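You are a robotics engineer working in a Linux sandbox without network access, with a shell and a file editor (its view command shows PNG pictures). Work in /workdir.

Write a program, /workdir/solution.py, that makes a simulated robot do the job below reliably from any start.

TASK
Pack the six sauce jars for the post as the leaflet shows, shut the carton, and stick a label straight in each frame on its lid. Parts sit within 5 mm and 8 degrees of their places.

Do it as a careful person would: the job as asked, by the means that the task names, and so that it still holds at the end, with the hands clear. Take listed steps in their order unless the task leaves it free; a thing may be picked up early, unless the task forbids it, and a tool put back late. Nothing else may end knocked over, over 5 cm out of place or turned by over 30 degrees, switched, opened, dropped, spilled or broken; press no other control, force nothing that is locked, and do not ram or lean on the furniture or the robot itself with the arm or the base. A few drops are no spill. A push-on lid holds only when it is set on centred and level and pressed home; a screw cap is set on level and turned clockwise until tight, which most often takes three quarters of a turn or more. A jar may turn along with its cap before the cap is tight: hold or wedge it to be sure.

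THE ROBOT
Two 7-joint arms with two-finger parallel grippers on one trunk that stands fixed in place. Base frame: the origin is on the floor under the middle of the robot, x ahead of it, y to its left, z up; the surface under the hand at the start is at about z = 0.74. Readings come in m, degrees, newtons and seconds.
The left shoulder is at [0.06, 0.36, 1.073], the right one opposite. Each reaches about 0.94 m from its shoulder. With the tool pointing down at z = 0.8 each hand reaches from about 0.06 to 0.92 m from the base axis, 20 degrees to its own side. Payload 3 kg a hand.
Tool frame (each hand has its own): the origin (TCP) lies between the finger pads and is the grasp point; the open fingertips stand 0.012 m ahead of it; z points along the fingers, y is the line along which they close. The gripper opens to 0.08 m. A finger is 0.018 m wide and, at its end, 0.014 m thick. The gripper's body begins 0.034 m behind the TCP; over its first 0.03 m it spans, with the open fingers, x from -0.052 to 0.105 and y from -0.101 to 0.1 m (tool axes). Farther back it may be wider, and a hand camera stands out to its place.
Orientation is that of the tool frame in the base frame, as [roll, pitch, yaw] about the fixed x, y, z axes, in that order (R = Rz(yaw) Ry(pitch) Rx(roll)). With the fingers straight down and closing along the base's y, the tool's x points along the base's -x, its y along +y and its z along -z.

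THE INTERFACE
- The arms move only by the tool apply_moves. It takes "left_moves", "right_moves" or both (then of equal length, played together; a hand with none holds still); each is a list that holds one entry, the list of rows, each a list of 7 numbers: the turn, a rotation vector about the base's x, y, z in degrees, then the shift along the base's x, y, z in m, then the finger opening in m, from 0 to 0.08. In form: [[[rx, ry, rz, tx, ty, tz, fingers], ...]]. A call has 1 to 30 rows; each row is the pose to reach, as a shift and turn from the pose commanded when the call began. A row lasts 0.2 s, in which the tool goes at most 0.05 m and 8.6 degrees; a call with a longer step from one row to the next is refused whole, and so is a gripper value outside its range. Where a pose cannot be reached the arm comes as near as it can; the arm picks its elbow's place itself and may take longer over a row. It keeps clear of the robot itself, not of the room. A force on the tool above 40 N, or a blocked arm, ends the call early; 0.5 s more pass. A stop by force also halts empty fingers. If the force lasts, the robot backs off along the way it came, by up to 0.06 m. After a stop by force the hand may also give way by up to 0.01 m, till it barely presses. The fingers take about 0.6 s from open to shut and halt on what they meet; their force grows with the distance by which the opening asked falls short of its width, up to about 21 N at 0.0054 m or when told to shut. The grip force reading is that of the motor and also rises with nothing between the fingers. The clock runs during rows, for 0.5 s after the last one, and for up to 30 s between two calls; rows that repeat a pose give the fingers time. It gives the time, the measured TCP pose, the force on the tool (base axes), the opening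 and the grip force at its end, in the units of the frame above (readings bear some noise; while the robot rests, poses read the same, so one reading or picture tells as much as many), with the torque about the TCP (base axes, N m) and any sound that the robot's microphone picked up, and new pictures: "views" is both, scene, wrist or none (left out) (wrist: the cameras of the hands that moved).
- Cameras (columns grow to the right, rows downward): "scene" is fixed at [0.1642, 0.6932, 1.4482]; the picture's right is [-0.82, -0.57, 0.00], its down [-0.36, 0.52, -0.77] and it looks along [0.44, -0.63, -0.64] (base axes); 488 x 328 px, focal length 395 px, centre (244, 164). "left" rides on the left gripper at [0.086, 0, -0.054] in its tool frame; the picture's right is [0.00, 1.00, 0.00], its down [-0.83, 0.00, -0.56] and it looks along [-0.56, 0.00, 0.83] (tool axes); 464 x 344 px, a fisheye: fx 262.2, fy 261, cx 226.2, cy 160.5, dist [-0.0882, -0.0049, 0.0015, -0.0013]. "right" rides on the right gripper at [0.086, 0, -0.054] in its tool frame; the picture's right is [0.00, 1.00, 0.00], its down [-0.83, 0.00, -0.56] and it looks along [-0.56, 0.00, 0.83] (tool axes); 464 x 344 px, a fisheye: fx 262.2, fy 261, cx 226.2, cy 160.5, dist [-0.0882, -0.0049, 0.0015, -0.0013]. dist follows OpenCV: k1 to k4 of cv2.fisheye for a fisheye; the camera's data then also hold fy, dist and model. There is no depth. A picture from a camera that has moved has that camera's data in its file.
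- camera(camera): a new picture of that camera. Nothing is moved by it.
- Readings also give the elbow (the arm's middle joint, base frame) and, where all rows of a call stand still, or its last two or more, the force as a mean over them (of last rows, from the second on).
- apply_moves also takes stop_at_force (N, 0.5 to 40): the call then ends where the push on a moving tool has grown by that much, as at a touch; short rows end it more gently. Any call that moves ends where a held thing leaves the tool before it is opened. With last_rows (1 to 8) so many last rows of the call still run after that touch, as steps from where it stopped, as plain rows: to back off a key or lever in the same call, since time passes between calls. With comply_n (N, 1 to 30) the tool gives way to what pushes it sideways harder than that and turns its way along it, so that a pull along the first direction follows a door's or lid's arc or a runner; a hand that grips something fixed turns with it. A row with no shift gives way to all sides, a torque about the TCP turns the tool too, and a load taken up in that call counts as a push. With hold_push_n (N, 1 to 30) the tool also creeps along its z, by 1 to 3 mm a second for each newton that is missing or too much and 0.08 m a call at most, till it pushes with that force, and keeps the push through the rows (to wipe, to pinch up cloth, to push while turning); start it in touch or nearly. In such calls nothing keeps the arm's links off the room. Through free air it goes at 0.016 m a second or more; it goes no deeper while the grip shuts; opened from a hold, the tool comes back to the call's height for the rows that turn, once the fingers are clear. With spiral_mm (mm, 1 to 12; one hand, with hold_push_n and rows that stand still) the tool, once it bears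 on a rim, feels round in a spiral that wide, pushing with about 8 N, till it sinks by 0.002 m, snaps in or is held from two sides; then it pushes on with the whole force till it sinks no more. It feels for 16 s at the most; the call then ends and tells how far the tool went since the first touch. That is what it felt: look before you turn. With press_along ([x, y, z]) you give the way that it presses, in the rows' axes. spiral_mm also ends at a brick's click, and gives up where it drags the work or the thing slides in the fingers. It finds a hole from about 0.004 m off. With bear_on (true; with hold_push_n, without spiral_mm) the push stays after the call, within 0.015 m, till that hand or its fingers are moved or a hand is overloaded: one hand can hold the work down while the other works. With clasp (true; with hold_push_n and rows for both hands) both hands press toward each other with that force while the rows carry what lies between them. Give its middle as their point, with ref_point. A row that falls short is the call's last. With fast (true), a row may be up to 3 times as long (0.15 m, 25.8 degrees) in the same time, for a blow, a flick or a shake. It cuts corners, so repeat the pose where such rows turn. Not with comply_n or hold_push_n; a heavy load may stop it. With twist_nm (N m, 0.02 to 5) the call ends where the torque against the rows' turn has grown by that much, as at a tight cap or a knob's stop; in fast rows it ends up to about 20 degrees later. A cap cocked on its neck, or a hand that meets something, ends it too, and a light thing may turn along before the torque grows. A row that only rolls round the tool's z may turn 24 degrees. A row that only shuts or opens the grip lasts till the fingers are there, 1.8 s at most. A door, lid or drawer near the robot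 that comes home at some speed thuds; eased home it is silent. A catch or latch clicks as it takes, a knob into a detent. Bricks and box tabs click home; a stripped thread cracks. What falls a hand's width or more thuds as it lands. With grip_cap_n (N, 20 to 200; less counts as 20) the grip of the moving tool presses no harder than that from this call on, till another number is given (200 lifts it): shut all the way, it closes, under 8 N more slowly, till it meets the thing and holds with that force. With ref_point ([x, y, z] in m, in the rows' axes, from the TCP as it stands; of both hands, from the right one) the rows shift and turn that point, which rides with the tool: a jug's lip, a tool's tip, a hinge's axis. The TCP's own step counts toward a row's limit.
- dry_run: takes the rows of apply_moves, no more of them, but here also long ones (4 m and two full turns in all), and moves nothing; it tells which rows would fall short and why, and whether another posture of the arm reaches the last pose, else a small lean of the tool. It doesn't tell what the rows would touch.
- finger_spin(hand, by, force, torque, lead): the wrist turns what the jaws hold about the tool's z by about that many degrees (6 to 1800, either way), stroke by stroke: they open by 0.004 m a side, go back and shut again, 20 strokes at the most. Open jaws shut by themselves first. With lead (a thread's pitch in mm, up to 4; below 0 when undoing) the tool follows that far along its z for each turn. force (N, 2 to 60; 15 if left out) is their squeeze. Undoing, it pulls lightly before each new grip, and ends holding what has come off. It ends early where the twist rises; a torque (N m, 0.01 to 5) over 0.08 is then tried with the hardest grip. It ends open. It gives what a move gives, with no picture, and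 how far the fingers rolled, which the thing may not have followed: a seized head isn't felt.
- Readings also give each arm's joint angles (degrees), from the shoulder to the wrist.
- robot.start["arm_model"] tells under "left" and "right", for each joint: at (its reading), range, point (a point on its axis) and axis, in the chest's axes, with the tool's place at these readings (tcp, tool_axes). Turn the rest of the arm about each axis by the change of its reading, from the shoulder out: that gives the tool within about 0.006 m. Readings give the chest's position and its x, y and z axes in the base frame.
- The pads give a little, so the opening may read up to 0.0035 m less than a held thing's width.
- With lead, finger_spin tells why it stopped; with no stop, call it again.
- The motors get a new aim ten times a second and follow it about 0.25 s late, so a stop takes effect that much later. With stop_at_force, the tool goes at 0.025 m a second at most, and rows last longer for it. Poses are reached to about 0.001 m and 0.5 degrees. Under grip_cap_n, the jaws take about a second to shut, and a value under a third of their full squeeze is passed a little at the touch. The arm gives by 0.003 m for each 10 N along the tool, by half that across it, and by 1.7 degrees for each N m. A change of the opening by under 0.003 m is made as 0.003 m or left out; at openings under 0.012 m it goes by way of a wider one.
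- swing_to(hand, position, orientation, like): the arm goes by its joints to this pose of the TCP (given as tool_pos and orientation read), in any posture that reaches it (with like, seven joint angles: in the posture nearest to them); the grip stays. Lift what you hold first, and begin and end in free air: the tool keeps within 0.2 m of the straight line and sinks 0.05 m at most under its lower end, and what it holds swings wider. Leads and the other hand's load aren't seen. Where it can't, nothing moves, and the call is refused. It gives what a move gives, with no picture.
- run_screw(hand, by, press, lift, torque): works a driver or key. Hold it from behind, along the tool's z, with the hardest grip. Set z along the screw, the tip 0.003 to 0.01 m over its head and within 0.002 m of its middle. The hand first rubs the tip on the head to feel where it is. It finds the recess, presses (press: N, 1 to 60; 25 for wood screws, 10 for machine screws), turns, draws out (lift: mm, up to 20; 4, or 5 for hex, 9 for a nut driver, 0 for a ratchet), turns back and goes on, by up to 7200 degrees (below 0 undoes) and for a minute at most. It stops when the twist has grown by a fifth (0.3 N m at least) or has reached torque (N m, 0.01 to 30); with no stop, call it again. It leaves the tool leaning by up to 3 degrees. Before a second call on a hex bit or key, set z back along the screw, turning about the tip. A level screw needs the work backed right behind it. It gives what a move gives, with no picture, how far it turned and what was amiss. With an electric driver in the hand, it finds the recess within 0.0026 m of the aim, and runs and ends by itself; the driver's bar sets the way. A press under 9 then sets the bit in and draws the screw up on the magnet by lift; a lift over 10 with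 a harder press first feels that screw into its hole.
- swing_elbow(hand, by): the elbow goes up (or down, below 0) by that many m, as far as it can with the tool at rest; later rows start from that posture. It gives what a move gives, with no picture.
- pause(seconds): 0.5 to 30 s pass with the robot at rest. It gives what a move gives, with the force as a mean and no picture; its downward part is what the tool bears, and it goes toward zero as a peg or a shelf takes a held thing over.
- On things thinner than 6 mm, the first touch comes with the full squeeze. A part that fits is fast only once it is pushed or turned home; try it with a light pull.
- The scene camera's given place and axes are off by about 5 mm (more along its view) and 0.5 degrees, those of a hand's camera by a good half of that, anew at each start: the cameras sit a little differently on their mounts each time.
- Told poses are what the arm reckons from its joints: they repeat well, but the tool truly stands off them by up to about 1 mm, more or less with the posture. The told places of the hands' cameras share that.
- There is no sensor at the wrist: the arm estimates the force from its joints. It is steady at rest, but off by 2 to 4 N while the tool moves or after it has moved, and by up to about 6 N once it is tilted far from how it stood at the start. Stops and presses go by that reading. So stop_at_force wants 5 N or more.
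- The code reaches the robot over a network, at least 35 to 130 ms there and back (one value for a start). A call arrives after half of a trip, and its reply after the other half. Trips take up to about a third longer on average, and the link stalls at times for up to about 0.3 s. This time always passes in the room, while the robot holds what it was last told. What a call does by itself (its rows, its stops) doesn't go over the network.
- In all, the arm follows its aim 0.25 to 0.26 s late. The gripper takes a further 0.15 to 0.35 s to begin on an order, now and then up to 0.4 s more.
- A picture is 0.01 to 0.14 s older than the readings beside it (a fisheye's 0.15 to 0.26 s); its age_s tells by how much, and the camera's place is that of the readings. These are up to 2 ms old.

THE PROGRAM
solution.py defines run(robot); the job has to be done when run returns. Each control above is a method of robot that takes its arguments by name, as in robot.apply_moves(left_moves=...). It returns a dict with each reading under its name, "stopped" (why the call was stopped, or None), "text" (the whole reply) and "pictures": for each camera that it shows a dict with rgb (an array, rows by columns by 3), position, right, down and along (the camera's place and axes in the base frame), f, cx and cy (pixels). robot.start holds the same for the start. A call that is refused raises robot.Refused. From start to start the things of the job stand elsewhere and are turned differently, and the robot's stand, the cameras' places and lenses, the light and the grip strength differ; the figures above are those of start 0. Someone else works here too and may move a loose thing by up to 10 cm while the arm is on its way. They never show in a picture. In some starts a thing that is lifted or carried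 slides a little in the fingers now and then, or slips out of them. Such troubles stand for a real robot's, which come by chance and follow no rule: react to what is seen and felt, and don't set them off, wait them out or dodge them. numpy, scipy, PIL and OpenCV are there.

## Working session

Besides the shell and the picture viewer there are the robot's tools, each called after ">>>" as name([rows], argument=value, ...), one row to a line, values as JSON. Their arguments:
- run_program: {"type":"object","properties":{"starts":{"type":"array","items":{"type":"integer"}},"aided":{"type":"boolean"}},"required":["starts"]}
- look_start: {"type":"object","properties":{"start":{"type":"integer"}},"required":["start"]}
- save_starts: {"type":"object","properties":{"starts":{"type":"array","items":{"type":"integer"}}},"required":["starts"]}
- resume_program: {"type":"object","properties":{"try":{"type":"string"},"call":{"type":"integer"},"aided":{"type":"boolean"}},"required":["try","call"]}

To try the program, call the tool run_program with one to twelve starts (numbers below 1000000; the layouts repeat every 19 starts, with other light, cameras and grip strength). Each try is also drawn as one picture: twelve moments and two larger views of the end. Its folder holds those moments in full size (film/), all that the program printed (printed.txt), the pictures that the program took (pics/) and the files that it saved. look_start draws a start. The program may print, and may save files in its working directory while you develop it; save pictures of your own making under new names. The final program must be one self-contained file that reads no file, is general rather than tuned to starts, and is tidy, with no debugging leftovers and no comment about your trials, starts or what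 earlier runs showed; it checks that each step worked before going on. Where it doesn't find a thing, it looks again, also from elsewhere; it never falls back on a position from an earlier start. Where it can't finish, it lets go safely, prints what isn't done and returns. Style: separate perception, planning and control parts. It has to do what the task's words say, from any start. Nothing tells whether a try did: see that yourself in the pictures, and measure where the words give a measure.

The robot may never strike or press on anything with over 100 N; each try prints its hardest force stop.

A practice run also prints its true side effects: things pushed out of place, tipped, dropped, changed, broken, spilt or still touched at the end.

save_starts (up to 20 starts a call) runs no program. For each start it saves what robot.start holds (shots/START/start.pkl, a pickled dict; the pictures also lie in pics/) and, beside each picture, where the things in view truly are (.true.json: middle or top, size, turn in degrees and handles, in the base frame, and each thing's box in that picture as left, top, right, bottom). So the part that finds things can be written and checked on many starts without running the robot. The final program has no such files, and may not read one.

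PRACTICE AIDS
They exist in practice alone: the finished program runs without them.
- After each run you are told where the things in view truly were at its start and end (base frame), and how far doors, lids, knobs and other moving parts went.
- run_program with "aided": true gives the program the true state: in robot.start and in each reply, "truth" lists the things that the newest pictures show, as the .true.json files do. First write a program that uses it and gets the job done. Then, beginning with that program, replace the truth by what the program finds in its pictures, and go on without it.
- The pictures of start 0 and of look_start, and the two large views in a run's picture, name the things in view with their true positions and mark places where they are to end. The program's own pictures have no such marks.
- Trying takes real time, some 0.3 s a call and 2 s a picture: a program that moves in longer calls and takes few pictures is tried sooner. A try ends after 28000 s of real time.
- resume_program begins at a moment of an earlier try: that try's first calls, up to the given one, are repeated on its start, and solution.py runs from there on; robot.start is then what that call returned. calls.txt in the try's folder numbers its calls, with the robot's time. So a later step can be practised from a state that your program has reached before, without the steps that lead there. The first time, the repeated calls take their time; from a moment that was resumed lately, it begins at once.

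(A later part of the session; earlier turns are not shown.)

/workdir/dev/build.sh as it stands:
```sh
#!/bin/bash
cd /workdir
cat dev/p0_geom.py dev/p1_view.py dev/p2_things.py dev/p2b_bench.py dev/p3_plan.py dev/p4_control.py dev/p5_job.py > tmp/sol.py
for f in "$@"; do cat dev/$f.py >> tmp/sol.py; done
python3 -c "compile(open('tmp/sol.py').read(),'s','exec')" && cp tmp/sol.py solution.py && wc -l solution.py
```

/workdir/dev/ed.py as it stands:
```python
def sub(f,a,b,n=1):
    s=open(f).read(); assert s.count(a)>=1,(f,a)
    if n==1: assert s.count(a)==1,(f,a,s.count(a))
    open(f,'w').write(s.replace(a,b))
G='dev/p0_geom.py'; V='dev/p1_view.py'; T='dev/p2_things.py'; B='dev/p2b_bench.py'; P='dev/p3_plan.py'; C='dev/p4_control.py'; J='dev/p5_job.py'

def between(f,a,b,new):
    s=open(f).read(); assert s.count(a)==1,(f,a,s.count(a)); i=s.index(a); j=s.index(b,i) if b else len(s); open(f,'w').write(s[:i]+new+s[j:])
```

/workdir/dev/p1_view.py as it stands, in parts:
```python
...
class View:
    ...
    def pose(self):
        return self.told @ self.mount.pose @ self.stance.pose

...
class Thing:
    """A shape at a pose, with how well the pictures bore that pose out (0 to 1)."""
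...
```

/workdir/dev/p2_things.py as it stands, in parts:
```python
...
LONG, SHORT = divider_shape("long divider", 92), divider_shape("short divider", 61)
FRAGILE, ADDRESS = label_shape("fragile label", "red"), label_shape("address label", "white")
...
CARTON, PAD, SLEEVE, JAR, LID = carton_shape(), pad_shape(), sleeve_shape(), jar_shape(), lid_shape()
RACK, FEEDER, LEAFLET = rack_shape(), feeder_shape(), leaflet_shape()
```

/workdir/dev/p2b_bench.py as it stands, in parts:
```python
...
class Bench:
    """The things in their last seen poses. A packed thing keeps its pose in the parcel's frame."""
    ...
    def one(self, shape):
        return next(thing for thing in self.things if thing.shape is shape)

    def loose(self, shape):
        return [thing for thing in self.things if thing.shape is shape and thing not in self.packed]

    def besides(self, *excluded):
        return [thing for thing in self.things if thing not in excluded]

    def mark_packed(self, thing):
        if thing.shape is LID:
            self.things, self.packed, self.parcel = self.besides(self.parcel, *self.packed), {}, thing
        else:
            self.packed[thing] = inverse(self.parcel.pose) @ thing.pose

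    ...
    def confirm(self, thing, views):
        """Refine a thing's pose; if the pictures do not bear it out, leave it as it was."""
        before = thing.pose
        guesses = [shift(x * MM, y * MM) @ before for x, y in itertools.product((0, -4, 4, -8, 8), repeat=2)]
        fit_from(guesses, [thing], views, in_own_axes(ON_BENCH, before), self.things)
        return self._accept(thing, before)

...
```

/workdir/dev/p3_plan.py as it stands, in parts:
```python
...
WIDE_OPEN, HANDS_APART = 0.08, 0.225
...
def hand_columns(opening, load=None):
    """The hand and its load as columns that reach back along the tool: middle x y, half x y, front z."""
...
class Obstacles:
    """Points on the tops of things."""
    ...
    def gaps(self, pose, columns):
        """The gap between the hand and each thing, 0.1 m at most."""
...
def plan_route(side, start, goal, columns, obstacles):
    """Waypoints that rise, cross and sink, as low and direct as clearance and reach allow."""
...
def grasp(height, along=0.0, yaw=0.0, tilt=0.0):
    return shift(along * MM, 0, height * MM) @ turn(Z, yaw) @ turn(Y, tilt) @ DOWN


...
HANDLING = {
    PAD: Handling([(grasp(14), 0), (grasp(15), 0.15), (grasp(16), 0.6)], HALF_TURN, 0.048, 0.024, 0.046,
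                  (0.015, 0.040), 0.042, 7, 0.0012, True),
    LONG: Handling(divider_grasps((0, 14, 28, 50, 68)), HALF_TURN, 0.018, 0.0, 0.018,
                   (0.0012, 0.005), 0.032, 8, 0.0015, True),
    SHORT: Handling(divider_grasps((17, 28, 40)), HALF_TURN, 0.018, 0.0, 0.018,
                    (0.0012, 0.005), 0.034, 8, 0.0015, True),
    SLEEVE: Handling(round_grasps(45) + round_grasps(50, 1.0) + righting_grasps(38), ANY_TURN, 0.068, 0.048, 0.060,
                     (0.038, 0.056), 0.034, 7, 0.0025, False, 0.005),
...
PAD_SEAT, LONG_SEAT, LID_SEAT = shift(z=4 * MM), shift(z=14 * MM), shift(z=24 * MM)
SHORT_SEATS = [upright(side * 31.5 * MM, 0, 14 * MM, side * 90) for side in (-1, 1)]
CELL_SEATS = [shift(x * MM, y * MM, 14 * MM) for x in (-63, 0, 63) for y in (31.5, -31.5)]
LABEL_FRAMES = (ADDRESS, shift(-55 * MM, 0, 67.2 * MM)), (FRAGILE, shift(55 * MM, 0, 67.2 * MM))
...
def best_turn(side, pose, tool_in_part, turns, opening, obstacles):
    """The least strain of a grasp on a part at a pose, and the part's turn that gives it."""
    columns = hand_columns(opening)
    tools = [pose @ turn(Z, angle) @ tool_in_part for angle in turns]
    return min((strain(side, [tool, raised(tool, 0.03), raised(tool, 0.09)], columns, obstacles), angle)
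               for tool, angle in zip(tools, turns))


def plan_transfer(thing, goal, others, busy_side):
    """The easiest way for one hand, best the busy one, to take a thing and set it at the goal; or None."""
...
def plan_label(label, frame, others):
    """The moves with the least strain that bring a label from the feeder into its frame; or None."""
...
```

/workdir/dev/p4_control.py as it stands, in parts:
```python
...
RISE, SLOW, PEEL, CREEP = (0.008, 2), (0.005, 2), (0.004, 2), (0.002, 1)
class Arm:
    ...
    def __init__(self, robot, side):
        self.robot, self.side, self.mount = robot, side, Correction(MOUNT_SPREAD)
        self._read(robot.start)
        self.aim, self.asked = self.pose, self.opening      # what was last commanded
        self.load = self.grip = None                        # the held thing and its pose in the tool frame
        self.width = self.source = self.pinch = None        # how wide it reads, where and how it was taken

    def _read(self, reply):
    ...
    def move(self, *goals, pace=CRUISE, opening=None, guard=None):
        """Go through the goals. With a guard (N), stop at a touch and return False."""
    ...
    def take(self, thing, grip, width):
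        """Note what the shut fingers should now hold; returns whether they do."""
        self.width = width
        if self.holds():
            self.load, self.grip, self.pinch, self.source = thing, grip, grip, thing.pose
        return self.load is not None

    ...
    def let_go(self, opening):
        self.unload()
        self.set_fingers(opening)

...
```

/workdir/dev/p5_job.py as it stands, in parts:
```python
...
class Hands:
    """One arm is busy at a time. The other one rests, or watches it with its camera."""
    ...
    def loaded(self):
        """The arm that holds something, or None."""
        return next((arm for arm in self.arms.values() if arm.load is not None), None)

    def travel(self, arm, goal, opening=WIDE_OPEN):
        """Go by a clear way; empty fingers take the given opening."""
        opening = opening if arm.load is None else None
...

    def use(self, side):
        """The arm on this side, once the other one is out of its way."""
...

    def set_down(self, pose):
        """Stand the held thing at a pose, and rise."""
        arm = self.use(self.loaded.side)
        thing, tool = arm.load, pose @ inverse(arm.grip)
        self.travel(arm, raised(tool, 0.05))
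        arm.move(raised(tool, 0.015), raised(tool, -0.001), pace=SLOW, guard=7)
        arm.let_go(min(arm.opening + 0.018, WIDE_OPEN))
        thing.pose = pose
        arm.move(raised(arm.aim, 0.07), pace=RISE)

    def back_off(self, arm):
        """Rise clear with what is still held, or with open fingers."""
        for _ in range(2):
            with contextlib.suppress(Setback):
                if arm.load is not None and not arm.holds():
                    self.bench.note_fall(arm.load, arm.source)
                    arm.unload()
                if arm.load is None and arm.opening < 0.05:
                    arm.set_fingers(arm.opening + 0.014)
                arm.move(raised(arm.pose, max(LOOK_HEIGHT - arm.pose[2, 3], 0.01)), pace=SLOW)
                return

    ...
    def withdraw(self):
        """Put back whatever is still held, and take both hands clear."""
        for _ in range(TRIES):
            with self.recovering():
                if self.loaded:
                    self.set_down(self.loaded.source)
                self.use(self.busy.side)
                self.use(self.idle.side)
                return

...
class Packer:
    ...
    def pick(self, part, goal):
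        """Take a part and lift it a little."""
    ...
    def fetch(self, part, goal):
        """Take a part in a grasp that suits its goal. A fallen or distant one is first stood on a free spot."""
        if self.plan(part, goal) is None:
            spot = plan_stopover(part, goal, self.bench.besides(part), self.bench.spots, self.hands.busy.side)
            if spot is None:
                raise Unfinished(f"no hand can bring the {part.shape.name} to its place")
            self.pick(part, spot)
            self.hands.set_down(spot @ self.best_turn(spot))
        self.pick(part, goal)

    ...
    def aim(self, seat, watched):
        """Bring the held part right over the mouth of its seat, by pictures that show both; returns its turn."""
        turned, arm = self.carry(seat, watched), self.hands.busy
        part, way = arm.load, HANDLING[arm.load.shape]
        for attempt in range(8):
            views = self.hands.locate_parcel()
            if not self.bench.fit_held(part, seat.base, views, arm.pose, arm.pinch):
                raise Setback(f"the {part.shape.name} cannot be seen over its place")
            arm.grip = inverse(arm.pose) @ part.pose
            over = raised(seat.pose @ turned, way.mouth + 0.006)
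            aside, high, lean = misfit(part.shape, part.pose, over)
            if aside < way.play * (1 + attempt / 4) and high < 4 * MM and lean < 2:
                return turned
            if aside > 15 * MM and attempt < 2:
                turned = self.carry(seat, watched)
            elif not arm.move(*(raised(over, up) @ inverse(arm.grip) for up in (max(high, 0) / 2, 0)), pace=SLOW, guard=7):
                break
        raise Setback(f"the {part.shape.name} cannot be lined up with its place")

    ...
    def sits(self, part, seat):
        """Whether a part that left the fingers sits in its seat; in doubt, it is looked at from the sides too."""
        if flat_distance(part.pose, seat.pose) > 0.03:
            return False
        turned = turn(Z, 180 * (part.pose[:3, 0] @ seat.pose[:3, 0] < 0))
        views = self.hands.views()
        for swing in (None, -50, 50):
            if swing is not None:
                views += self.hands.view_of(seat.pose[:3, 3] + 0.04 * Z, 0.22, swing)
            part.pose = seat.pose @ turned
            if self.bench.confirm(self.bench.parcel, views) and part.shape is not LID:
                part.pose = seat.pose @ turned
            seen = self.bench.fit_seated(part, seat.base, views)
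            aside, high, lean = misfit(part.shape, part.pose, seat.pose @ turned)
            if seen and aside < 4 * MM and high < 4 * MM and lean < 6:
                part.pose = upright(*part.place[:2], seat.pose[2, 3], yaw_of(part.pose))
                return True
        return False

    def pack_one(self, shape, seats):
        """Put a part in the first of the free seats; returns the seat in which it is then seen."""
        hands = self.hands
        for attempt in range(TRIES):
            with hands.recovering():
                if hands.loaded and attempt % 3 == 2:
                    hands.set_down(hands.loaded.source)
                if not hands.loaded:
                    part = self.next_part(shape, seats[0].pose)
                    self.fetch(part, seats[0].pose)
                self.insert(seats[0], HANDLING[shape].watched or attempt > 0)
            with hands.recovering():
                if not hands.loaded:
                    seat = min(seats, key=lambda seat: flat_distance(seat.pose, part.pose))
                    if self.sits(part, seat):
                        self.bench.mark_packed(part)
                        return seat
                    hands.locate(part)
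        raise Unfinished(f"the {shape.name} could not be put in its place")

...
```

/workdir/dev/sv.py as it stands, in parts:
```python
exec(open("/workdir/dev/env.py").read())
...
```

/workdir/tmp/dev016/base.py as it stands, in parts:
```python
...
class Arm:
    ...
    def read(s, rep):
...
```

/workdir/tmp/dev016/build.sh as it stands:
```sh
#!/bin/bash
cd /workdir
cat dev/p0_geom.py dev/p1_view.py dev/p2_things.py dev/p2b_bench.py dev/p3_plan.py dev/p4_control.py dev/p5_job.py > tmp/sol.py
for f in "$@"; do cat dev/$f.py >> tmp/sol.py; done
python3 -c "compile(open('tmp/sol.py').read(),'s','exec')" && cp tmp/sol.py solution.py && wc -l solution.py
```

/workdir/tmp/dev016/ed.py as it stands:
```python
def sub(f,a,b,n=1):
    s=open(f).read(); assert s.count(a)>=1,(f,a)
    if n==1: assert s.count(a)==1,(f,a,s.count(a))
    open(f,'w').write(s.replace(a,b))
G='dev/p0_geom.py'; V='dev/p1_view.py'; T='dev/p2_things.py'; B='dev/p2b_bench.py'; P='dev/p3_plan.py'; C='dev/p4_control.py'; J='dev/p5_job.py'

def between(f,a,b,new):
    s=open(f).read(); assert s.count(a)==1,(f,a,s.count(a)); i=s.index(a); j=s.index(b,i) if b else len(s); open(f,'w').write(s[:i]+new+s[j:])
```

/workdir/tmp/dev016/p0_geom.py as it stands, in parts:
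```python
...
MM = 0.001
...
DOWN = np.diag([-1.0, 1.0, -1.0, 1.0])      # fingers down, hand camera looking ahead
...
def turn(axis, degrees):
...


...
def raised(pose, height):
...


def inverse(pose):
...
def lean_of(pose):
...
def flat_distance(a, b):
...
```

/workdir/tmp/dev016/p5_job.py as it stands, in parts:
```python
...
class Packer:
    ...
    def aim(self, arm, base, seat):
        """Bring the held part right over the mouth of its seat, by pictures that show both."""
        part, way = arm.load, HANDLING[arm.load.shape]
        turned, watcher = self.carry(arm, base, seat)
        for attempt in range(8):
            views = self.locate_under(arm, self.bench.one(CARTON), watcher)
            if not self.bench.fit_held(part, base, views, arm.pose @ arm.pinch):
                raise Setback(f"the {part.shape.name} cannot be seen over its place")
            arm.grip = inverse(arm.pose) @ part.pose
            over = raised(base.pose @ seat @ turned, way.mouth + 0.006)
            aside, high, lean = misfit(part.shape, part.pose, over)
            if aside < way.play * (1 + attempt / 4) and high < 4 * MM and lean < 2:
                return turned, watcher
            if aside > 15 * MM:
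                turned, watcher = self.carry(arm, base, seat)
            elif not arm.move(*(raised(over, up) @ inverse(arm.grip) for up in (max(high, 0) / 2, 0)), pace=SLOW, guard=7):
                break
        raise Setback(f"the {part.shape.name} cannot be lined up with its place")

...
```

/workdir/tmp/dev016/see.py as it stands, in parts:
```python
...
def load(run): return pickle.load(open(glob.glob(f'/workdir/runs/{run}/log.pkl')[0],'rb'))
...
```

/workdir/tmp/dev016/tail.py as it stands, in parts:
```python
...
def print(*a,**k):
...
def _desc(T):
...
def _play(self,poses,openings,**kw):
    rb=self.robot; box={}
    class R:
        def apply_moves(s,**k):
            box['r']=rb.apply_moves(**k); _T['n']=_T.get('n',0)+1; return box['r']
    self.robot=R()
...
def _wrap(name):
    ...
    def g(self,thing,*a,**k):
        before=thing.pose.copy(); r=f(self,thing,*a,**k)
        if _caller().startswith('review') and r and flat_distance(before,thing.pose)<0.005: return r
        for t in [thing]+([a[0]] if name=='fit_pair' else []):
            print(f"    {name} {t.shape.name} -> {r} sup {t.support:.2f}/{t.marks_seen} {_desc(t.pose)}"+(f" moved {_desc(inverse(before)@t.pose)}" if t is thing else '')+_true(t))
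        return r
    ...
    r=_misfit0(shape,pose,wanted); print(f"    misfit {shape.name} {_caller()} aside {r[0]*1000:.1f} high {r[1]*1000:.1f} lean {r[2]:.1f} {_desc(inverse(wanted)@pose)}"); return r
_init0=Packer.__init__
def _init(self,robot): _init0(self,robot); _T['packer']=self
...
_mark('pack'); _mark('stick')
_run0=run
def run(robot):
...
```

View /workdir/tmp/a.png

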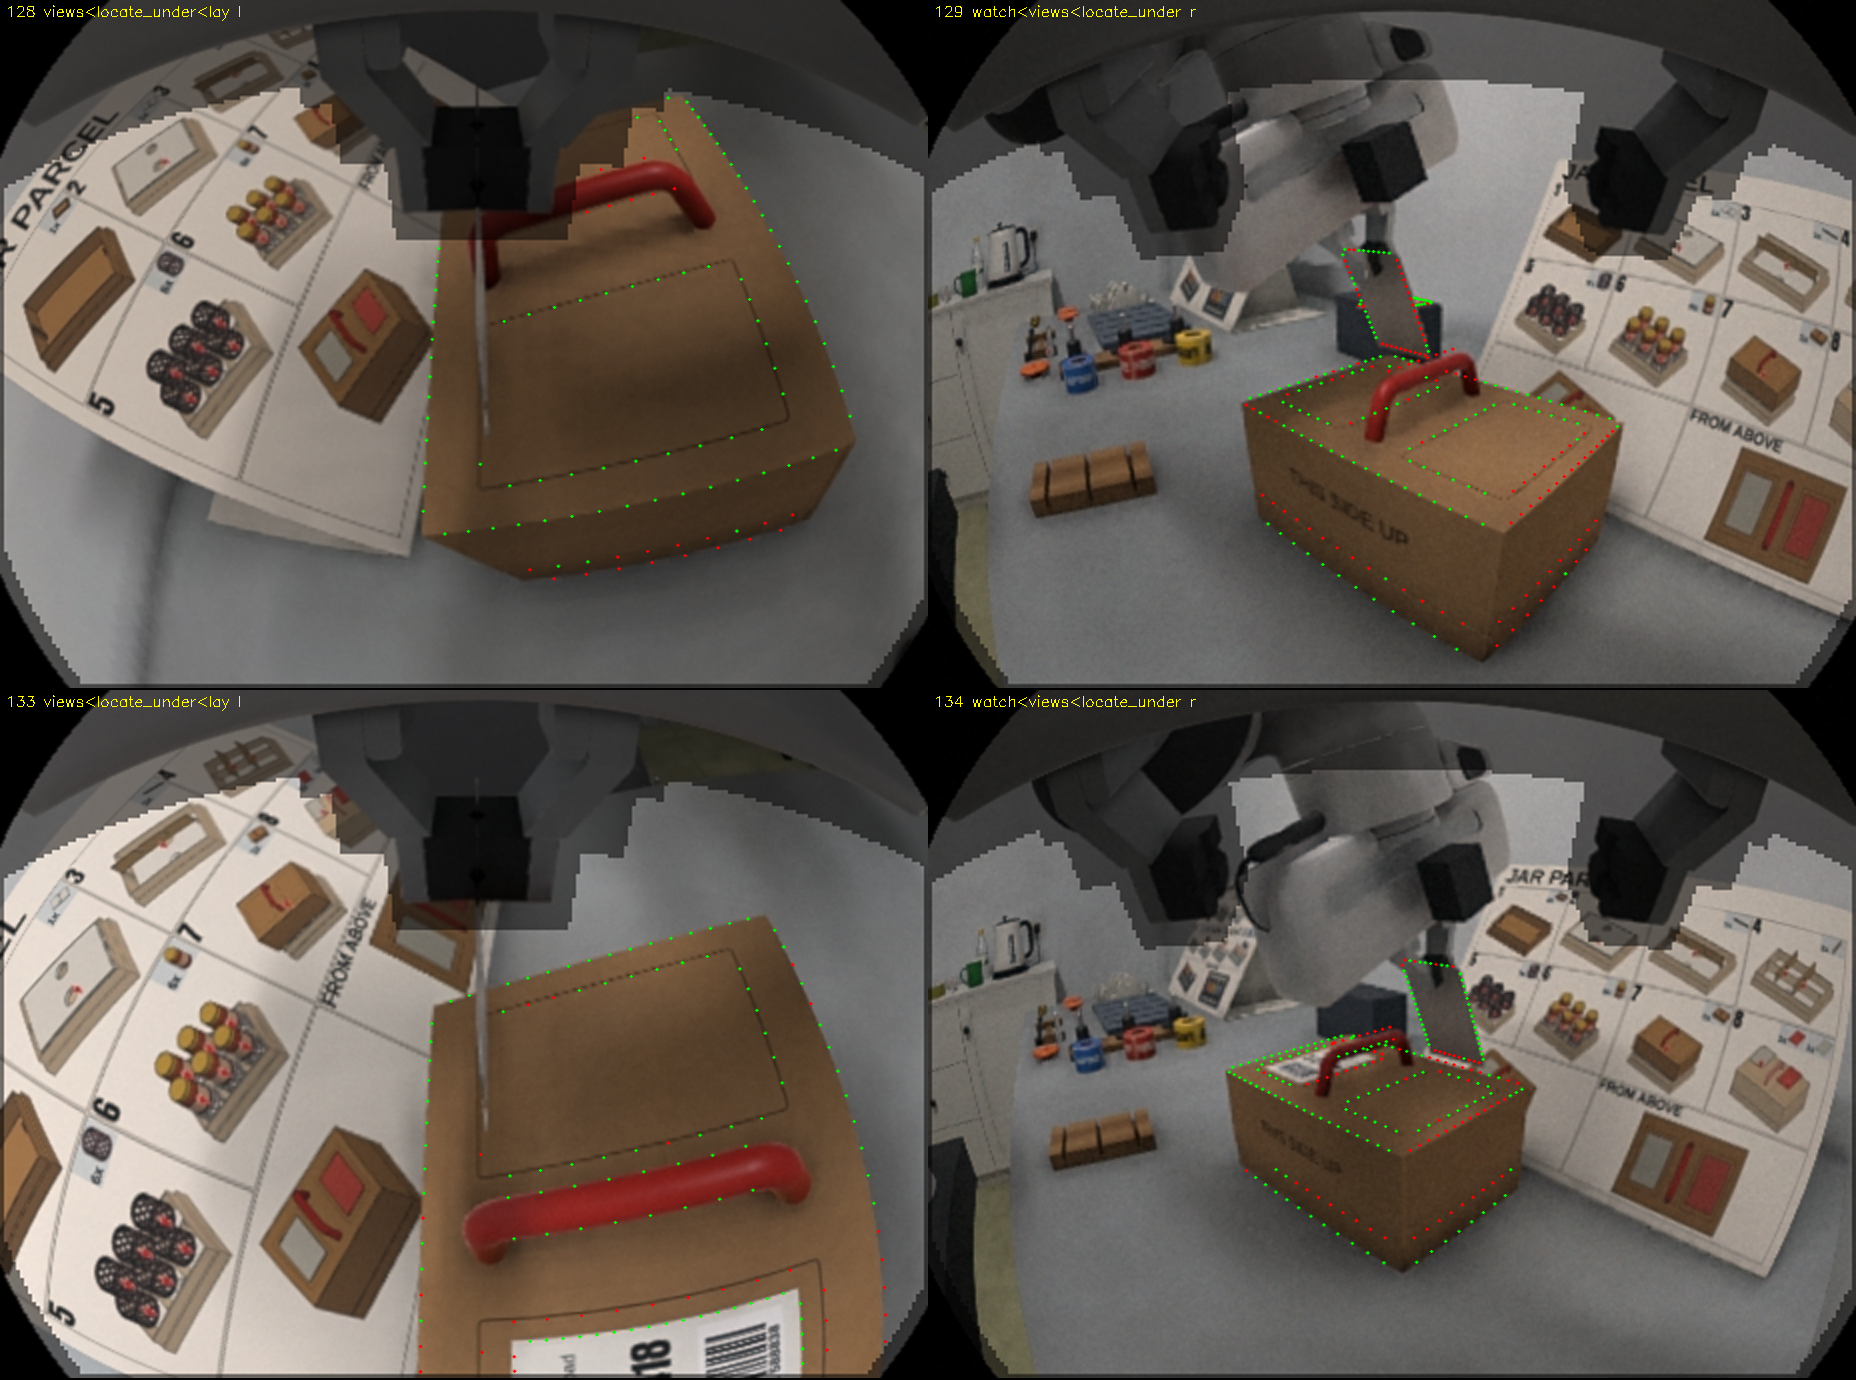

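```bash
cd /workdir; python3 - <<'E'
exec(open('dev/ed.py').read())
sub(J,'''            if self.bench.confirm(self.bench.parcel, views) and part.shape is not LID:
                part.pose = seat.pose @ turned
''','')
sub(J,'if aside > 15 * MM and attempt < 2:','if aside > 15 * MM:')
between(J,'    def set_down(self, pose):','    def back_off','''    def set_down(self, pose, tool):
        """Let the held thing go at a pose, which it has with the tool at the given one, and rise."""
        arm = self.use(self.loaded.side)
        thing = arm.load
        self.travel(arm, raised(tool, 0.05))
        arm.move(raised(tool, 0.015), raised(tool, -0.001), pace=SLOW, guard=7)
        arm.let_go(min(arm.opening + 0.018, WIDE_OPEN))
        thing.pose = pose
        arm.move(raised(arm.aim, 0.07), pace=RISE)

    def put_back(self):
        self.set_down(self.loaded.source, self.loaded.taken_at)

''')
sub(J,'self.set_down(self.loaded.source)','self.put_back()')
sub(J,'hands.set_down(hands.loaded.source)','hands.put_back()')
sub(J,'''            self.hands.set_down(spot @ self.best_turn(spot))
''','''            spot = spot @ self.best_turn(spot)
            self.hands.set_down(spot, spot @ inverse(self.hands.busy.grip))
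''')
sub(C,'''        self.width = self.source = self.pinch = None        # how wide it reads, where and how it was taken
''','''        self.width = self.pinch = None                      # how wide it reads; its pose in the tool frame at first
        self.source = self.taken_at = None                  # its pose and the tool's when it was taken
''')
sub(C,'''            self.load, self.grip, self.pinch, self.source = thing, grip, grip, thing.pose
''','''            self.load, self.grip, self.pinch = thing, grip, grip
            self.source, self.taken_at = thing.pose, self.aim
''')
F='dev/tail.py'
sub(F,'''    class R:
''','''    class R:
        Refused=rb.Refused
''')
between(F,'_init0=Packer.__init__','_run0=run','''_init0=Hands.__init__
def _init(self,*a): _init0(self,*a); _T['packer']=self
Hands.__init__=_init
_cal0=Hands.calibrate
def _cal(self,side):
    if side=='right':
        for t in self.bench.things: print('    stock',t.shape.name,f'{t.support:.2f}',_desc(t.pose))
    _cal0(self,side); print('    mount',side,_desc(self.arms[side].mount.pose),self.bench.one(PAD).support)
Hands.calibrate=_cal
def _state(P):
    th=P.bench.things
    return dict(things=[(t.shape.name,t.pose,t.level) for t in th],packed={th.index(t):o for t,o in P.bench.packed.items()},spots=P.bench.spots,
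                arms={s:(a.mount.pose,a.aim,a.asked) for s,a in P.arms.items()},busy=P.busy.side)
_STATES={}
def _mark(cls,name):
    f=getattr(cls,name)
    def g(self,*a,**k):
        _STATES[_T.get('n',0)]=(name,a[0].name,_state(self.hands)); print(f"  STATE after call {_T.get('n',0)}: {name} {a[0].name}")
        return f(self,*a,**k)
    setattr(cls,name,g)
_mark(Packer,'pack_one'); _mark(Labeller,'stick')
_held0=Bench.fit_held
def _held(self,thing,base,views,tool,pinch):
    r=_held0(self,thing,base,views,tool,pinch); print(f"    slide {thing.shape.name} {_desc(inverse(tool)@thing.pose@inverse(pinch))}"); return r
Bench.fit_held=_held
''')
sub(F,"if name=='fit_pair' else []","if name=='fit_pair' else []")
E
cat > dev/t9.py <<'E'
exec(open('dev/sv.py').read())
import time
SH={s.name:s for s in (CARTON,PAD,RACK,SLEEVE,JAR,LID,FEEDER,LEAFLET,LONG,SHORT,FRAGILE,ADDRESS)}
def world(s):
    B=Bench(); B.things=[Thing(SH[k],p) for k,p in pickle.load(open(f'tmp/stock{s}.pkl','rb'))]
    B.parcel=B.one(CARTON); B.spots=[t.pose for t in B.things if t.shape in (PAD,SLEEVE,JAR)]; return B
for s in map(int,sys.argv[1:]):
    t0=time.time(); B=world(s)
    C=B.parcel; busy='left'; line=f'{s:2d}'
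    for sh,seats in ((PAD,[PAD_SEAT]),(LONG,[LONG_SEAT]),(SHORT,SHORT_SEATS),(SLEEVE,CELL_SEATS),(JAR,CELL_SEATS),(LID,[LID_SEAT])):
        line+=' |'+sh.name[:3]
        for seat in seats:
            th=min(B.loose(sh),key=lambda t:flat_distance(t.pose,C.pose)); goal=C.pose@seat; way=HANDLING[sh]
            p=plan_transfer(th,goal,B.besides(th),busy); busy=p.side if p else busy
            if p is None: line+=' NONE'+str(th.place[:2].round(2))
            else:
                O=Obstacles(B.besides(th)); pick=th.pose@turn(Z,p.turn)@p.grasp; g=raised(goal,way.drop)
                place=g@turn(Z,best_turn(p.side,g,p.grasp,way.turns,way.release,O)[1])@p.grasp
                g1=O.gaps(pick,hand_columns(way.approach)).min()/MM; g2=O.gaps(place,hand_columns(way.release)).min()/MM
                line+=f' {p.side[0]}{min(g1,99):.0f}/{g2:.0f}'
                if lean_of(p.grasp@DOWN)>1: line+='t%.0f'%lean_of(p.grasp@DOWN)
                if sh in (LONG,SHORT,PAD): line+='(%.0f,%.0f)'%(p.grasp[0,3]/MM,p.grasp[2,3]/MM)
                if sh is SLEEVE and p.grasp[2,3]>0.049: line+='HI'
                try:
                    r=plan_route(p.side,raised(pick,0.02),raised(place,max(way.mouth+0.015,0.07)),hand_columns(way.squeeze,(sh,inverse(p.grasp))),O)
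                    if len(r)>3: line+='V'
                    if r[0][2,3]-pick[2,3]>0.125: line+='H%.0f'%((r[0][2,3]-pick[2,3])/MM)
                except Setback: line+='NOROUTE'
            th.pose=goal; B.mark_packed(th)
    for sh,fr in LABEL_FRAMES:
        l=B.one(sh); r=plan_label(l,B.one(LID).pose@fr,B.besides(l,B.one(FEEDER),B.one(ADDRESS),B.one(FRAGILE))); line+=' '+str(r and (r.slope,r.skew))
    print(line,'%.0fs'%(time.time()-t0))
E
(python3 dev/t9.py 0 1 2 3 4 5 6 7 8 9 > tmp/o1.txt 2>&1 &  python3 dev/t9.py 10 11 12 13 14 15 16 17 18 > tmp/o2.txt 2>&1; wait); cat tmp/o1.txt tmp/o2.txt
```

```text
 0 |foa l23/6(0,14) |lon l7/21(50,33) |sho l7/16(28,33) l8/8(28,30) |net r18/4 r18/4 r27/4 r22/9HI r13/4 r88/9HI |sau r26/3 r27/3 r26/3 r27/3 r31/3 r99/3 |lid l46/22 (60, 0) (60, 0) 30s
 1 |foa l3/7(0,15) |lon l7/18(-50,33) |sho l5/16(28,30) l8/16(28,30) |net r13/4 r29/4 r9/4 r30/9HI r27/4 r88/9HI |sau r22/3 r26/3 r27/3 r31/3 r99/3 r9/2t8 |lid l64/22 (55, 0) (55, 0) 26s
 2 |foa l34/6(0,14) |lon l7/18(-50,33)V |sho l7/16(28,33) l8/8(-28,30) |net l10/4 l31/4 l16/4 r18/9HI r31/4 r18/9HI |sau l19/2t8 l23/3 r12/2t16 r21/3 r31/3 r78/3 |lid l66/22 (60, 0) (60, 0) 30s
 3 |foa l25/6(0,14) |lon l10/14(68,30) |sho l8/11(-28,30) l8/11(-28,30) |net l13/4 r13/4 r26/4 r31/9HI r29/4 r88/9HI |sau r16/2t8 r27/3 r27/3 r19/3 r31/3 r40/3 |lid l46/22 (60, 0) (60, 0) 34s
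 4 |foa l22/6(0,14) |lon l8/18(0,30) |sho l8/10(-28,30) l8/14(28,30) |net r18/4 r22/4 r12/4 r30/9HI r31/4 r88/9HI |sau l30/3 r16/3 r27/3 r21/3 r27/3 r56/3 |lid l95/22 (60, 0) (60, 0) 30s
 5 |foa l3/7(0,15) |lon l7/21(50,33) |sho l8/11(40,30) r8/11(-28,30) |net r18/4 r30/4 r31/4 r14/9HI r12/4 l83/9HI |sau r16/3 r25/3 r24/3 r16/3 r31/3 r99/3 |lid l54/22 (60, 0) (60, 0) 33s
 6 |foa l30/6(0,14) |lon l7/21(0,33) |sho l8/16(28,30) l8/16(28,30) |net r12/4 r25/4 r14/9HI r35/9HI r23/4 r88/9HI |sau r22/3 r27/3 r26/3 r31/3 r99/3 r34/3 |lid l55/22 (60, 0) (60, 0) 31s
 7 |foa l11/6(0,14) |lon l9/14(68,30) |sho l8/11(-40,30) r11/11(-28,33) |net r13/4 r31/4 r12/4 r36/9HI r13/4 r68/7t8HI |sau r18/2t8 r27/3 r10/3 r25/3 r31/3 r99/3 |lid l44/22 (60, 0) (60, 0) 37s
 8 |foa l3/7(0,15) |lon l7/18(0,33) |sho l8/11(-28,30) l8/8(-28,30) |net l16/4 l31/4 l18/4 l49/9HI l21/4 r73/9HI |sau l23/3 r18/2t16 l16/2t8 r34/2t16 r99/2t16 r7/2t32V |lid l44/22 (60, 0) (60, 0) 29s
 9 |foa l22/6(0,14) |lon l9/14(-68,30) |sho l8/16(28,30) l8/14(28,30) |net l18/4 l31/4 l26/8HI r35/9HI r22/7HI r70/9HI |sau l22/3 l11/3 l17/3 r27/3 r28/3 r97/3 |lid l67/22 (60, 0) (60, 0) 42s
10 |foa l15/6(0,14) |lon l7/21(0,33) |sho l8/16(28,30) l8/16(28,30) |net r18/4 r31/4 r9/4 r28/9HI r13/4 r70/9HI |sau r23/3 r22/3 r15/3 r27/3 r28/3 r99/3 |lid l87/22 (60, 0) (60, 0) 32s
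11 |foa l4/6(0,14) |lon l7/21(0,33) |sho l8/16(-28,30) l8/15(-28,30) |net r15/4 r28/4 r16/4 r22/9HI r13/4 r80/9HI |sau r26/3 r12/3 r27/3 r27/3 r85/3 r21/3 |lid l53/22 (60, 0) (60, 0) 28s
12 |foa l3/7(0,15) |lon l7/21(0,33) |sho l8/12(-28,30) l8/8(28,30) |net r20/4 r14/9HI r25/4 r36/9HI r13/4 r77/9HI |sau r17/3 r21/3 r14/3 r27/3 r31/3 r99/3 |lid l50/22 (60, 0) (60, 0) 28s
13 |foa l11/6(0,14) |lon l9/13(68,30) |sho l8/16(28,30) l8/16(-28,30) |net r14/9HI r31/4 r13/4 r23/9HI r8/4 r18/9HI |sau r25/3 r25/3 r23/3 r31/3 r31/3 r99/3 |lid l66/22 (60, 0) (60, -16) 33s
14 |foa l23/6(0,14) |lon l9/14(68,30) |sho l8/16(28,30) l8/11(28,30) |net r13/4 r31/4 r18/4 l40/9HI r35/4 l78/9HI |sau r27/3 r22/3 r23/3 r27/3 r30/3 r21/3 |lid l66/22 (60, 0) (60, 0) 30s
15 |foa l23/6(0,14) |lon l7/21(14,33) |sho l7/14(28,33) l8/8(-28,30) |net l12/9HI r24/4 r13/4 r46/9HI r31/4 r88/9HI |sau l17/3 r24/3 r27/3 r37/3 r36/3 r30/3 |lid l57/22 (60, 0) (60, 0) 33s
16 |foa l17/6(0,14) |lon l6/21(-28,33) |sho l8/12(-40,30) l8/16(-28,30) |net l18/4 r13/4 r31/4 r24/9HI r31/4 r95/9HI |sau r16/2t8 r27/3 r29/3 r21/3 r99/3 r10/2t16H174 |lid l67/22 (60, 0) (60, -8) 33s
17 |foa l22/6(0,14) |lon l7/18(-28,33)V |sho l7/14(28,33) l8/16(28,30) |net r16/4 r13/4 r25/4 r22/9HI r31/4 r88/9HI |sau r18/3 r27/3 r27/3 r31/3 r99/3 r10/3 |lid l46/22 (60, 0) (60, 0) 29s
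18 |foa l3/7(0,15) |lon l9/14(-68,30) |sho l8/11(-28,30) l8/8(-28,30) |net l15/4 r9/4 l35/4 r32/9HI r13/4 r88/9HI |sau r12/2t16 r27/3 r15/2t8 r28/3 r48/3 r99/3 |lid l44/22 (60, 0) (60, 0) 30s
```

```bash
cd /workdir; sed -i 's/round_grasps(50, 1.0)/round_grasps(50, 2.5)/' dev/p3_plan.py; dev/build.sh tail; python3 -m pyflakes solution.py 2>&1 | head
```

```text
1951 solution.py
python3.13: No module named pyflakes
```

>>> run_program(starts=[2,13,8,16], aided=true)

```text
start 2: the program ran to its end; ended at 909 s after 407 calls; force stops 2, the hardest at 40 N; side effects: jp warn is still touched; picture: runs/018_start2/film.png
truly, at the start (base frame, m): jar carton middle [0.713, 0.096, 0.763], turned -95.0 degrees; foam pad middle [0.516, 0.138, 0.745], turned 19.0 degrees; long divider middle [0.537, 0.365, 0.764], turned -88.0 degrees; short divider middle [0.495, 0.363, 0.764], turned -88.0 degrees; short divider middle [0.453, 0.362, 0.764], turned -88.0 degrees; net sleeve middle [0.447, -0.027, 0.764], turned -41.0 degrees; sauce jar middle [0.646, -0.06, 0.775], turned -145.0 degrees; net sleeve middle [0.421, -0.134, 0.764], turned 24.0 degrees; sauce jar middle [0.611, -0.155, 0.775], turned -109.0 degrees; net sleeve middle [0.527, -0.24, 0.764], turned 11.0 degrees; sauce jar middle [0.615, -0.234, 0.775], turned -96.0 degrees; net sleeve middle [0.545, -0.069, 0.764], turned -172.0 degrees; sauce jar middle [0.76, -0.052, 0.775], turned -83.0 degrees; net sleeve middle [0.512, -0.156, 0.764], turned 45.0 degrees; sauce jar middle [0.689, -0.165, 0.775], turned -45.0 degrees; net sleeve middle [0.823, -0.221, 0.764], turned -137.0 degrees
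truly, at the end (base frame, m): jar carton middle [0.714, 0.093, 0.763], turned -93.0 degrees; carton lid middle [0.714, 0.094, 0.815], turned 87.0 degrees; address label middle [0.715, 0.148, 0.831], turned -94.0 degrees; fragile label middle [0.414, 0.46, 1.003], turned 87.0 degrees; blue label roll middle [0.543, 0.593, 0.76], turned -10.0 degrees; divider stand middle [0.495, 0.363, 0.749], turned -88.0 degrees; red label roll middle [0.633, 0.593, 0.76], turned -90.0 degrees; spool middle [0.633, 0.683, 0.78], turned -90.0 degrees; spool block middle [0.633, 0.683, 0.747], turned -90.0 degrees; yellow label roll middle [0.723, 0.593, 0.76], turned -50.0 degrees; spool middle [0.723, 0.683, 0.78], turned -90.0 degrees
Setback: the foam pad slipped out of the fingers.
Setback: the net sleeve cannot be seen over its place.
Setback: the hand met something on its way.
Setback: the hand met something on its way.
Not done: the fragile label is not seen straight in its frame.
cpu 134.401548075

start 13: the program ran to its end; ended at 977 s after 440 calls; force stops 2, the hardest at 43 N; side effects: jp warn is still touched; jp bill does not stay where it was left; jp warn does not stay where it was left; picture: runs/018_start13/film.png
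truly, at the start (base frame, m): jar carton middle [0.626, 0.053, 0.763], turned -95.0 degrees; foam pad middle [0.428, 0.075, 0.745], turned -100.0 degrees; long divider middle [0.44, 0.285, 0.764], turned -100.0 degrees; short divider middle [0.399, 0.292, 0.764], turned -100.0 degrees; short divider middle [0.357, 0.299, 0.764], turned -100.0 degrees; net sleeve middle [0.375, -0.087, 0.764], turned 94.0 degrees; sauce jar middle [0.548, -0.115, 0.775], turned -140.0 degrees; net sleeve middle [0.36, -0.169, 0.764], turned -153.0 degrees; sauce jar middle [0.547, -0.196, 0.775], turned -117.0 degrees; net sleeve middle [0.368, -0.28, 0.764], turned 124.0 degrees; sauce jar middle [0.585, -0.269, 0.775], turned 169.0 degrees; net sleeve middle [0.465, -0.11, 0.764], turned -8.0 degrees; sauce jar middle [0.661, -0.098, 0.775], turned -65.0 degrees; net sleeve middle [0.454, -0.197, 0.764], turned 155.0 degrees; sauce jar middle [0.695, -0.218, 0.775], turned -77.0 degrees; net sleeve middle [0.713, -0.292, 0.764], turned 6.0 degrees
truly, at the end (base frame, m): jar carton middle [0.617, 0.05, 0.763], turned -92.0 degrees; carton lid middle [0.616, 0.049, 0.815], turned 88.0 degrees; address label middle [0.413, 0.477, 1.04], turned 46.0 degrees; fragile label middle [0.42, 0.47, 1.024], turned 46.0 degrees; blue label roll middle [0.443, 0.543, 0.76], turned -10.0 degrees; red label roll middle [0.533, 0.543, 0.76], turned -90.0 degrees; spool block middle [0.533, 0.633, 0.747], turned -90.0 degrees; yellow label roll middle [0.623, 0.543, 0.76], turned -50.0 degrees; divider stand middle [0.398, 0.292, 0.749], turned -100.0 degrees
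Setback: the short divider cannot be seen over its place.
Setback: the net sleeve is no longer under the hand.
Setback: the net sleeve cannot be seen over its place.
Setback: the sauce jar slipped out of the fingers.
Setback: the hand met something on its way.
Setback: the hand met something on its way.
Not done: the address label is not seen straight in its frame; the fragile label is not seen straight in its frame.
cpu 174.964158813

start 8: the program ran to its end; ended at 1006 s after 436 calls; force stops 2, the hardest at 40 N; side effects: jp warn is still touched; picture: runs/018_start8/film.png
truly, at the start (base frame, m): jar carton middle [0.735, 0.11, 0.763], turned -91.0 degrees; foam pad middle [0.565, 0.115, 0.745], turned -94.0 degrees; long divider middle [0.547, 0.371, 0.764], turned -70.0 degrees; short divider middle [0.508, 0.356, 0.764], turned -70.0 degrees; short divider middle [0.468, 0.341, 0.764], turned -70.0 degrees; net sleeve middle [0.52, -0.043, 0.764], turned -4.0 degrees; sauce jar middle [0.923, -0.201, 0.775], turned -33.0 degrees; net sleeve middle [0.462, -0.188, 0.764], turned 94.0 degrees; sauce jar middle [0.682, -0.136, 0.775], turned -108.0 degrees; net sleeve middle [0.43, -0.043, 0.764], turned 170.0 degrees; sauce jar middle [0.638, -0.213, 0.775], turned -154.0 degrees; net sleeve middle [0.625, -0.05, 0.764], turned -118.0 degrees; sauce jar middle [0.718, -0.048, 0.775], turned 82.0 degrees; net sleeve middle [0.551, -0.14, 0.764], turned 143.0 degrees; sauce jar middle [0.802, -0.101, 0.775], turned -134.0 degrees; net sleeve middle [0.543, -0.24, 0.764], turned 173.0 degrees
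truly, at the end (base frame, m): jar carton middle [0.74, 0.105, 0.763], turned -90.0 degrees; foam pad middle [0.74, 0.105, 0.749], turned -90.0 degrees; long divider middle [0.74, 0.106, 0.771], turned -90.0 degrees; short divider middle [0.739, 0.137, 0.771], turned -1.0 degrees; short divider middle [0.74, 0.074, 0.771], turned 0.0 degrees; net sleeve middle [0.71, 0.167, 0.778], turned 26.0 degrees; sauce jar middle [0.71, 0.043, 0.789], turned -107.0 degrees; net sleeve middle [0.71, 0.043, 0.778], turned 110.0 degrees; sauce jar middle [0.767, 0.105, 0.789], turned -3.0 degrees; net sleeve middle [0.709, 0.107, 0.778], turned -100.0 degrees; sauce jar middle [0.766, 0.041, 0.789], turned -125.0 degrees; net sleeve middle [0.768, 0.168, 0.778], turned -106.0 degrees; sauce jar middle [0.767, 0.169, 0.789], turned 112.0 degrees; net sleeve middle [0.768, 0.105, 0.778], turned 67.0 degrees; sauce jar middle [0.71, 0.168, 0.789], turned -74.0 degrees; net sleeve middle [0.768, 0.041, 0.778], turned 89.0 degrees
Setback: the foam pad is no longer under the hand.
Setback: the short divider cannot be seen over its place.
Setback: the hand met something on its way.
Setback: the hand met something on its way.
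Not done: the fragile label is not seen straight in its frame.
cpu 154.271638705

start 16: the program ran to its end; ended at 313 s after 152 calls; force stops 0; side effects: none; picture: runs/018_start16/film.png
truly, at the start (base frame, m): jar carton middle [0.615, 0.096, 0.763], turned -95.0 degrees; foam pad middle [0.425, 0.131, 0.745], turned 113.0 degrees; long divider middle [0.471, 0.352, 0.764], turned -73.0 degrees; short divider middle [0.431, 0.339, 0.764], turned -73.0 degrees; short divider middle [0.391, 0.326, 0.764], turned -73.0 degrees; net sleeve middle [0.349, -0.031, 0.764], turned -90.0 degrees; sauce jar middle [0.543, -0.082, 0.775], turned 14.0 degrees; net sleeve middle [0.366, -0.145, 0.764], turned 110.0 degrees; sauce jar middle [0.552, -0.161, 0.775], turned 161.0 degrees; net sleeve middle [0.37, -0.235, 0.764], turned 124.0 degrees; sauce jar middle [0.587, -0.238, 0.775], turned 46.0 degrees; net sleeve middle [0.426, -0.06, 0.764], turned 158.0 degrees; sauce jar middle [0.657, -0.065, 0.775], turned -39.0 degrees; net sleeve middle [0.466, -0.151, 0.764], turned 165.0 degrees; sauce jar middle [0.649, -0.155, 0.775], turned -103.0 degrees; net sleeve middle [0.455, -0.243, 0.764], turned 170.0 degrees
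truly, at the end (base frame, m): jar carton middle [0.614, 0.094, 0.763], turned -94.0 degrees; foam pad middle [0.614, 0.093, 0.749], turned 86.0 degrees; long divider middle [0.614, 0.094, 0.771], turned -94.0 degrees; short divider middle [0.434, 0.339, 0.764], turned -73.0 degrees; short divider middle [0.393, 0.327, 0.764], turned -73.0 degrees; net sleeve middle [0.349, -0.031, 0.764], turned -90.0 degrees; sauce jar middle [0.543, -0.082, 0.775], turned 14.0 degrees; net sleeve middle [0.366, -0.145, 0.764], turned 110.0 degrees; sauce jar middle [0.552, -0.161, 0.775], turned 161.0 degrees; net sleeve middle [0.37, -0.235, 0.764], turned 124.0 degrees; sauce jar middle [0.587, -0.238, 0.775], turned 46.0 degrees; net sleeve middle [0.426, -0.06, 0.764], turned 158.0 degrees; sauce jar middle [0.657, -0.065, 0.775], turned -39.0 degrees; net sleeve middle [0.466, -0.151, 0.764], turned 165.0 degrees; sauce jar middle [0.649, -0.155, 0.775], turned -103.0 degrees; net sleeve middle [0.455, -0.243, 0.764], turned 170.0 degrees
Setback: the short divider does not go in.
Setback: the short divider cannot be seen over its place.
Setback: the short divider cannot be seen over its place.
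Setback: the short divider cannot be seen over its place.
Setback: the short divider cannot be seen over its place.
Setback: the short divider cannot be seen over its place.
Not done: the short dividers and what follows, as the short divider could not be put in its place.
cpu 21.727092522
```

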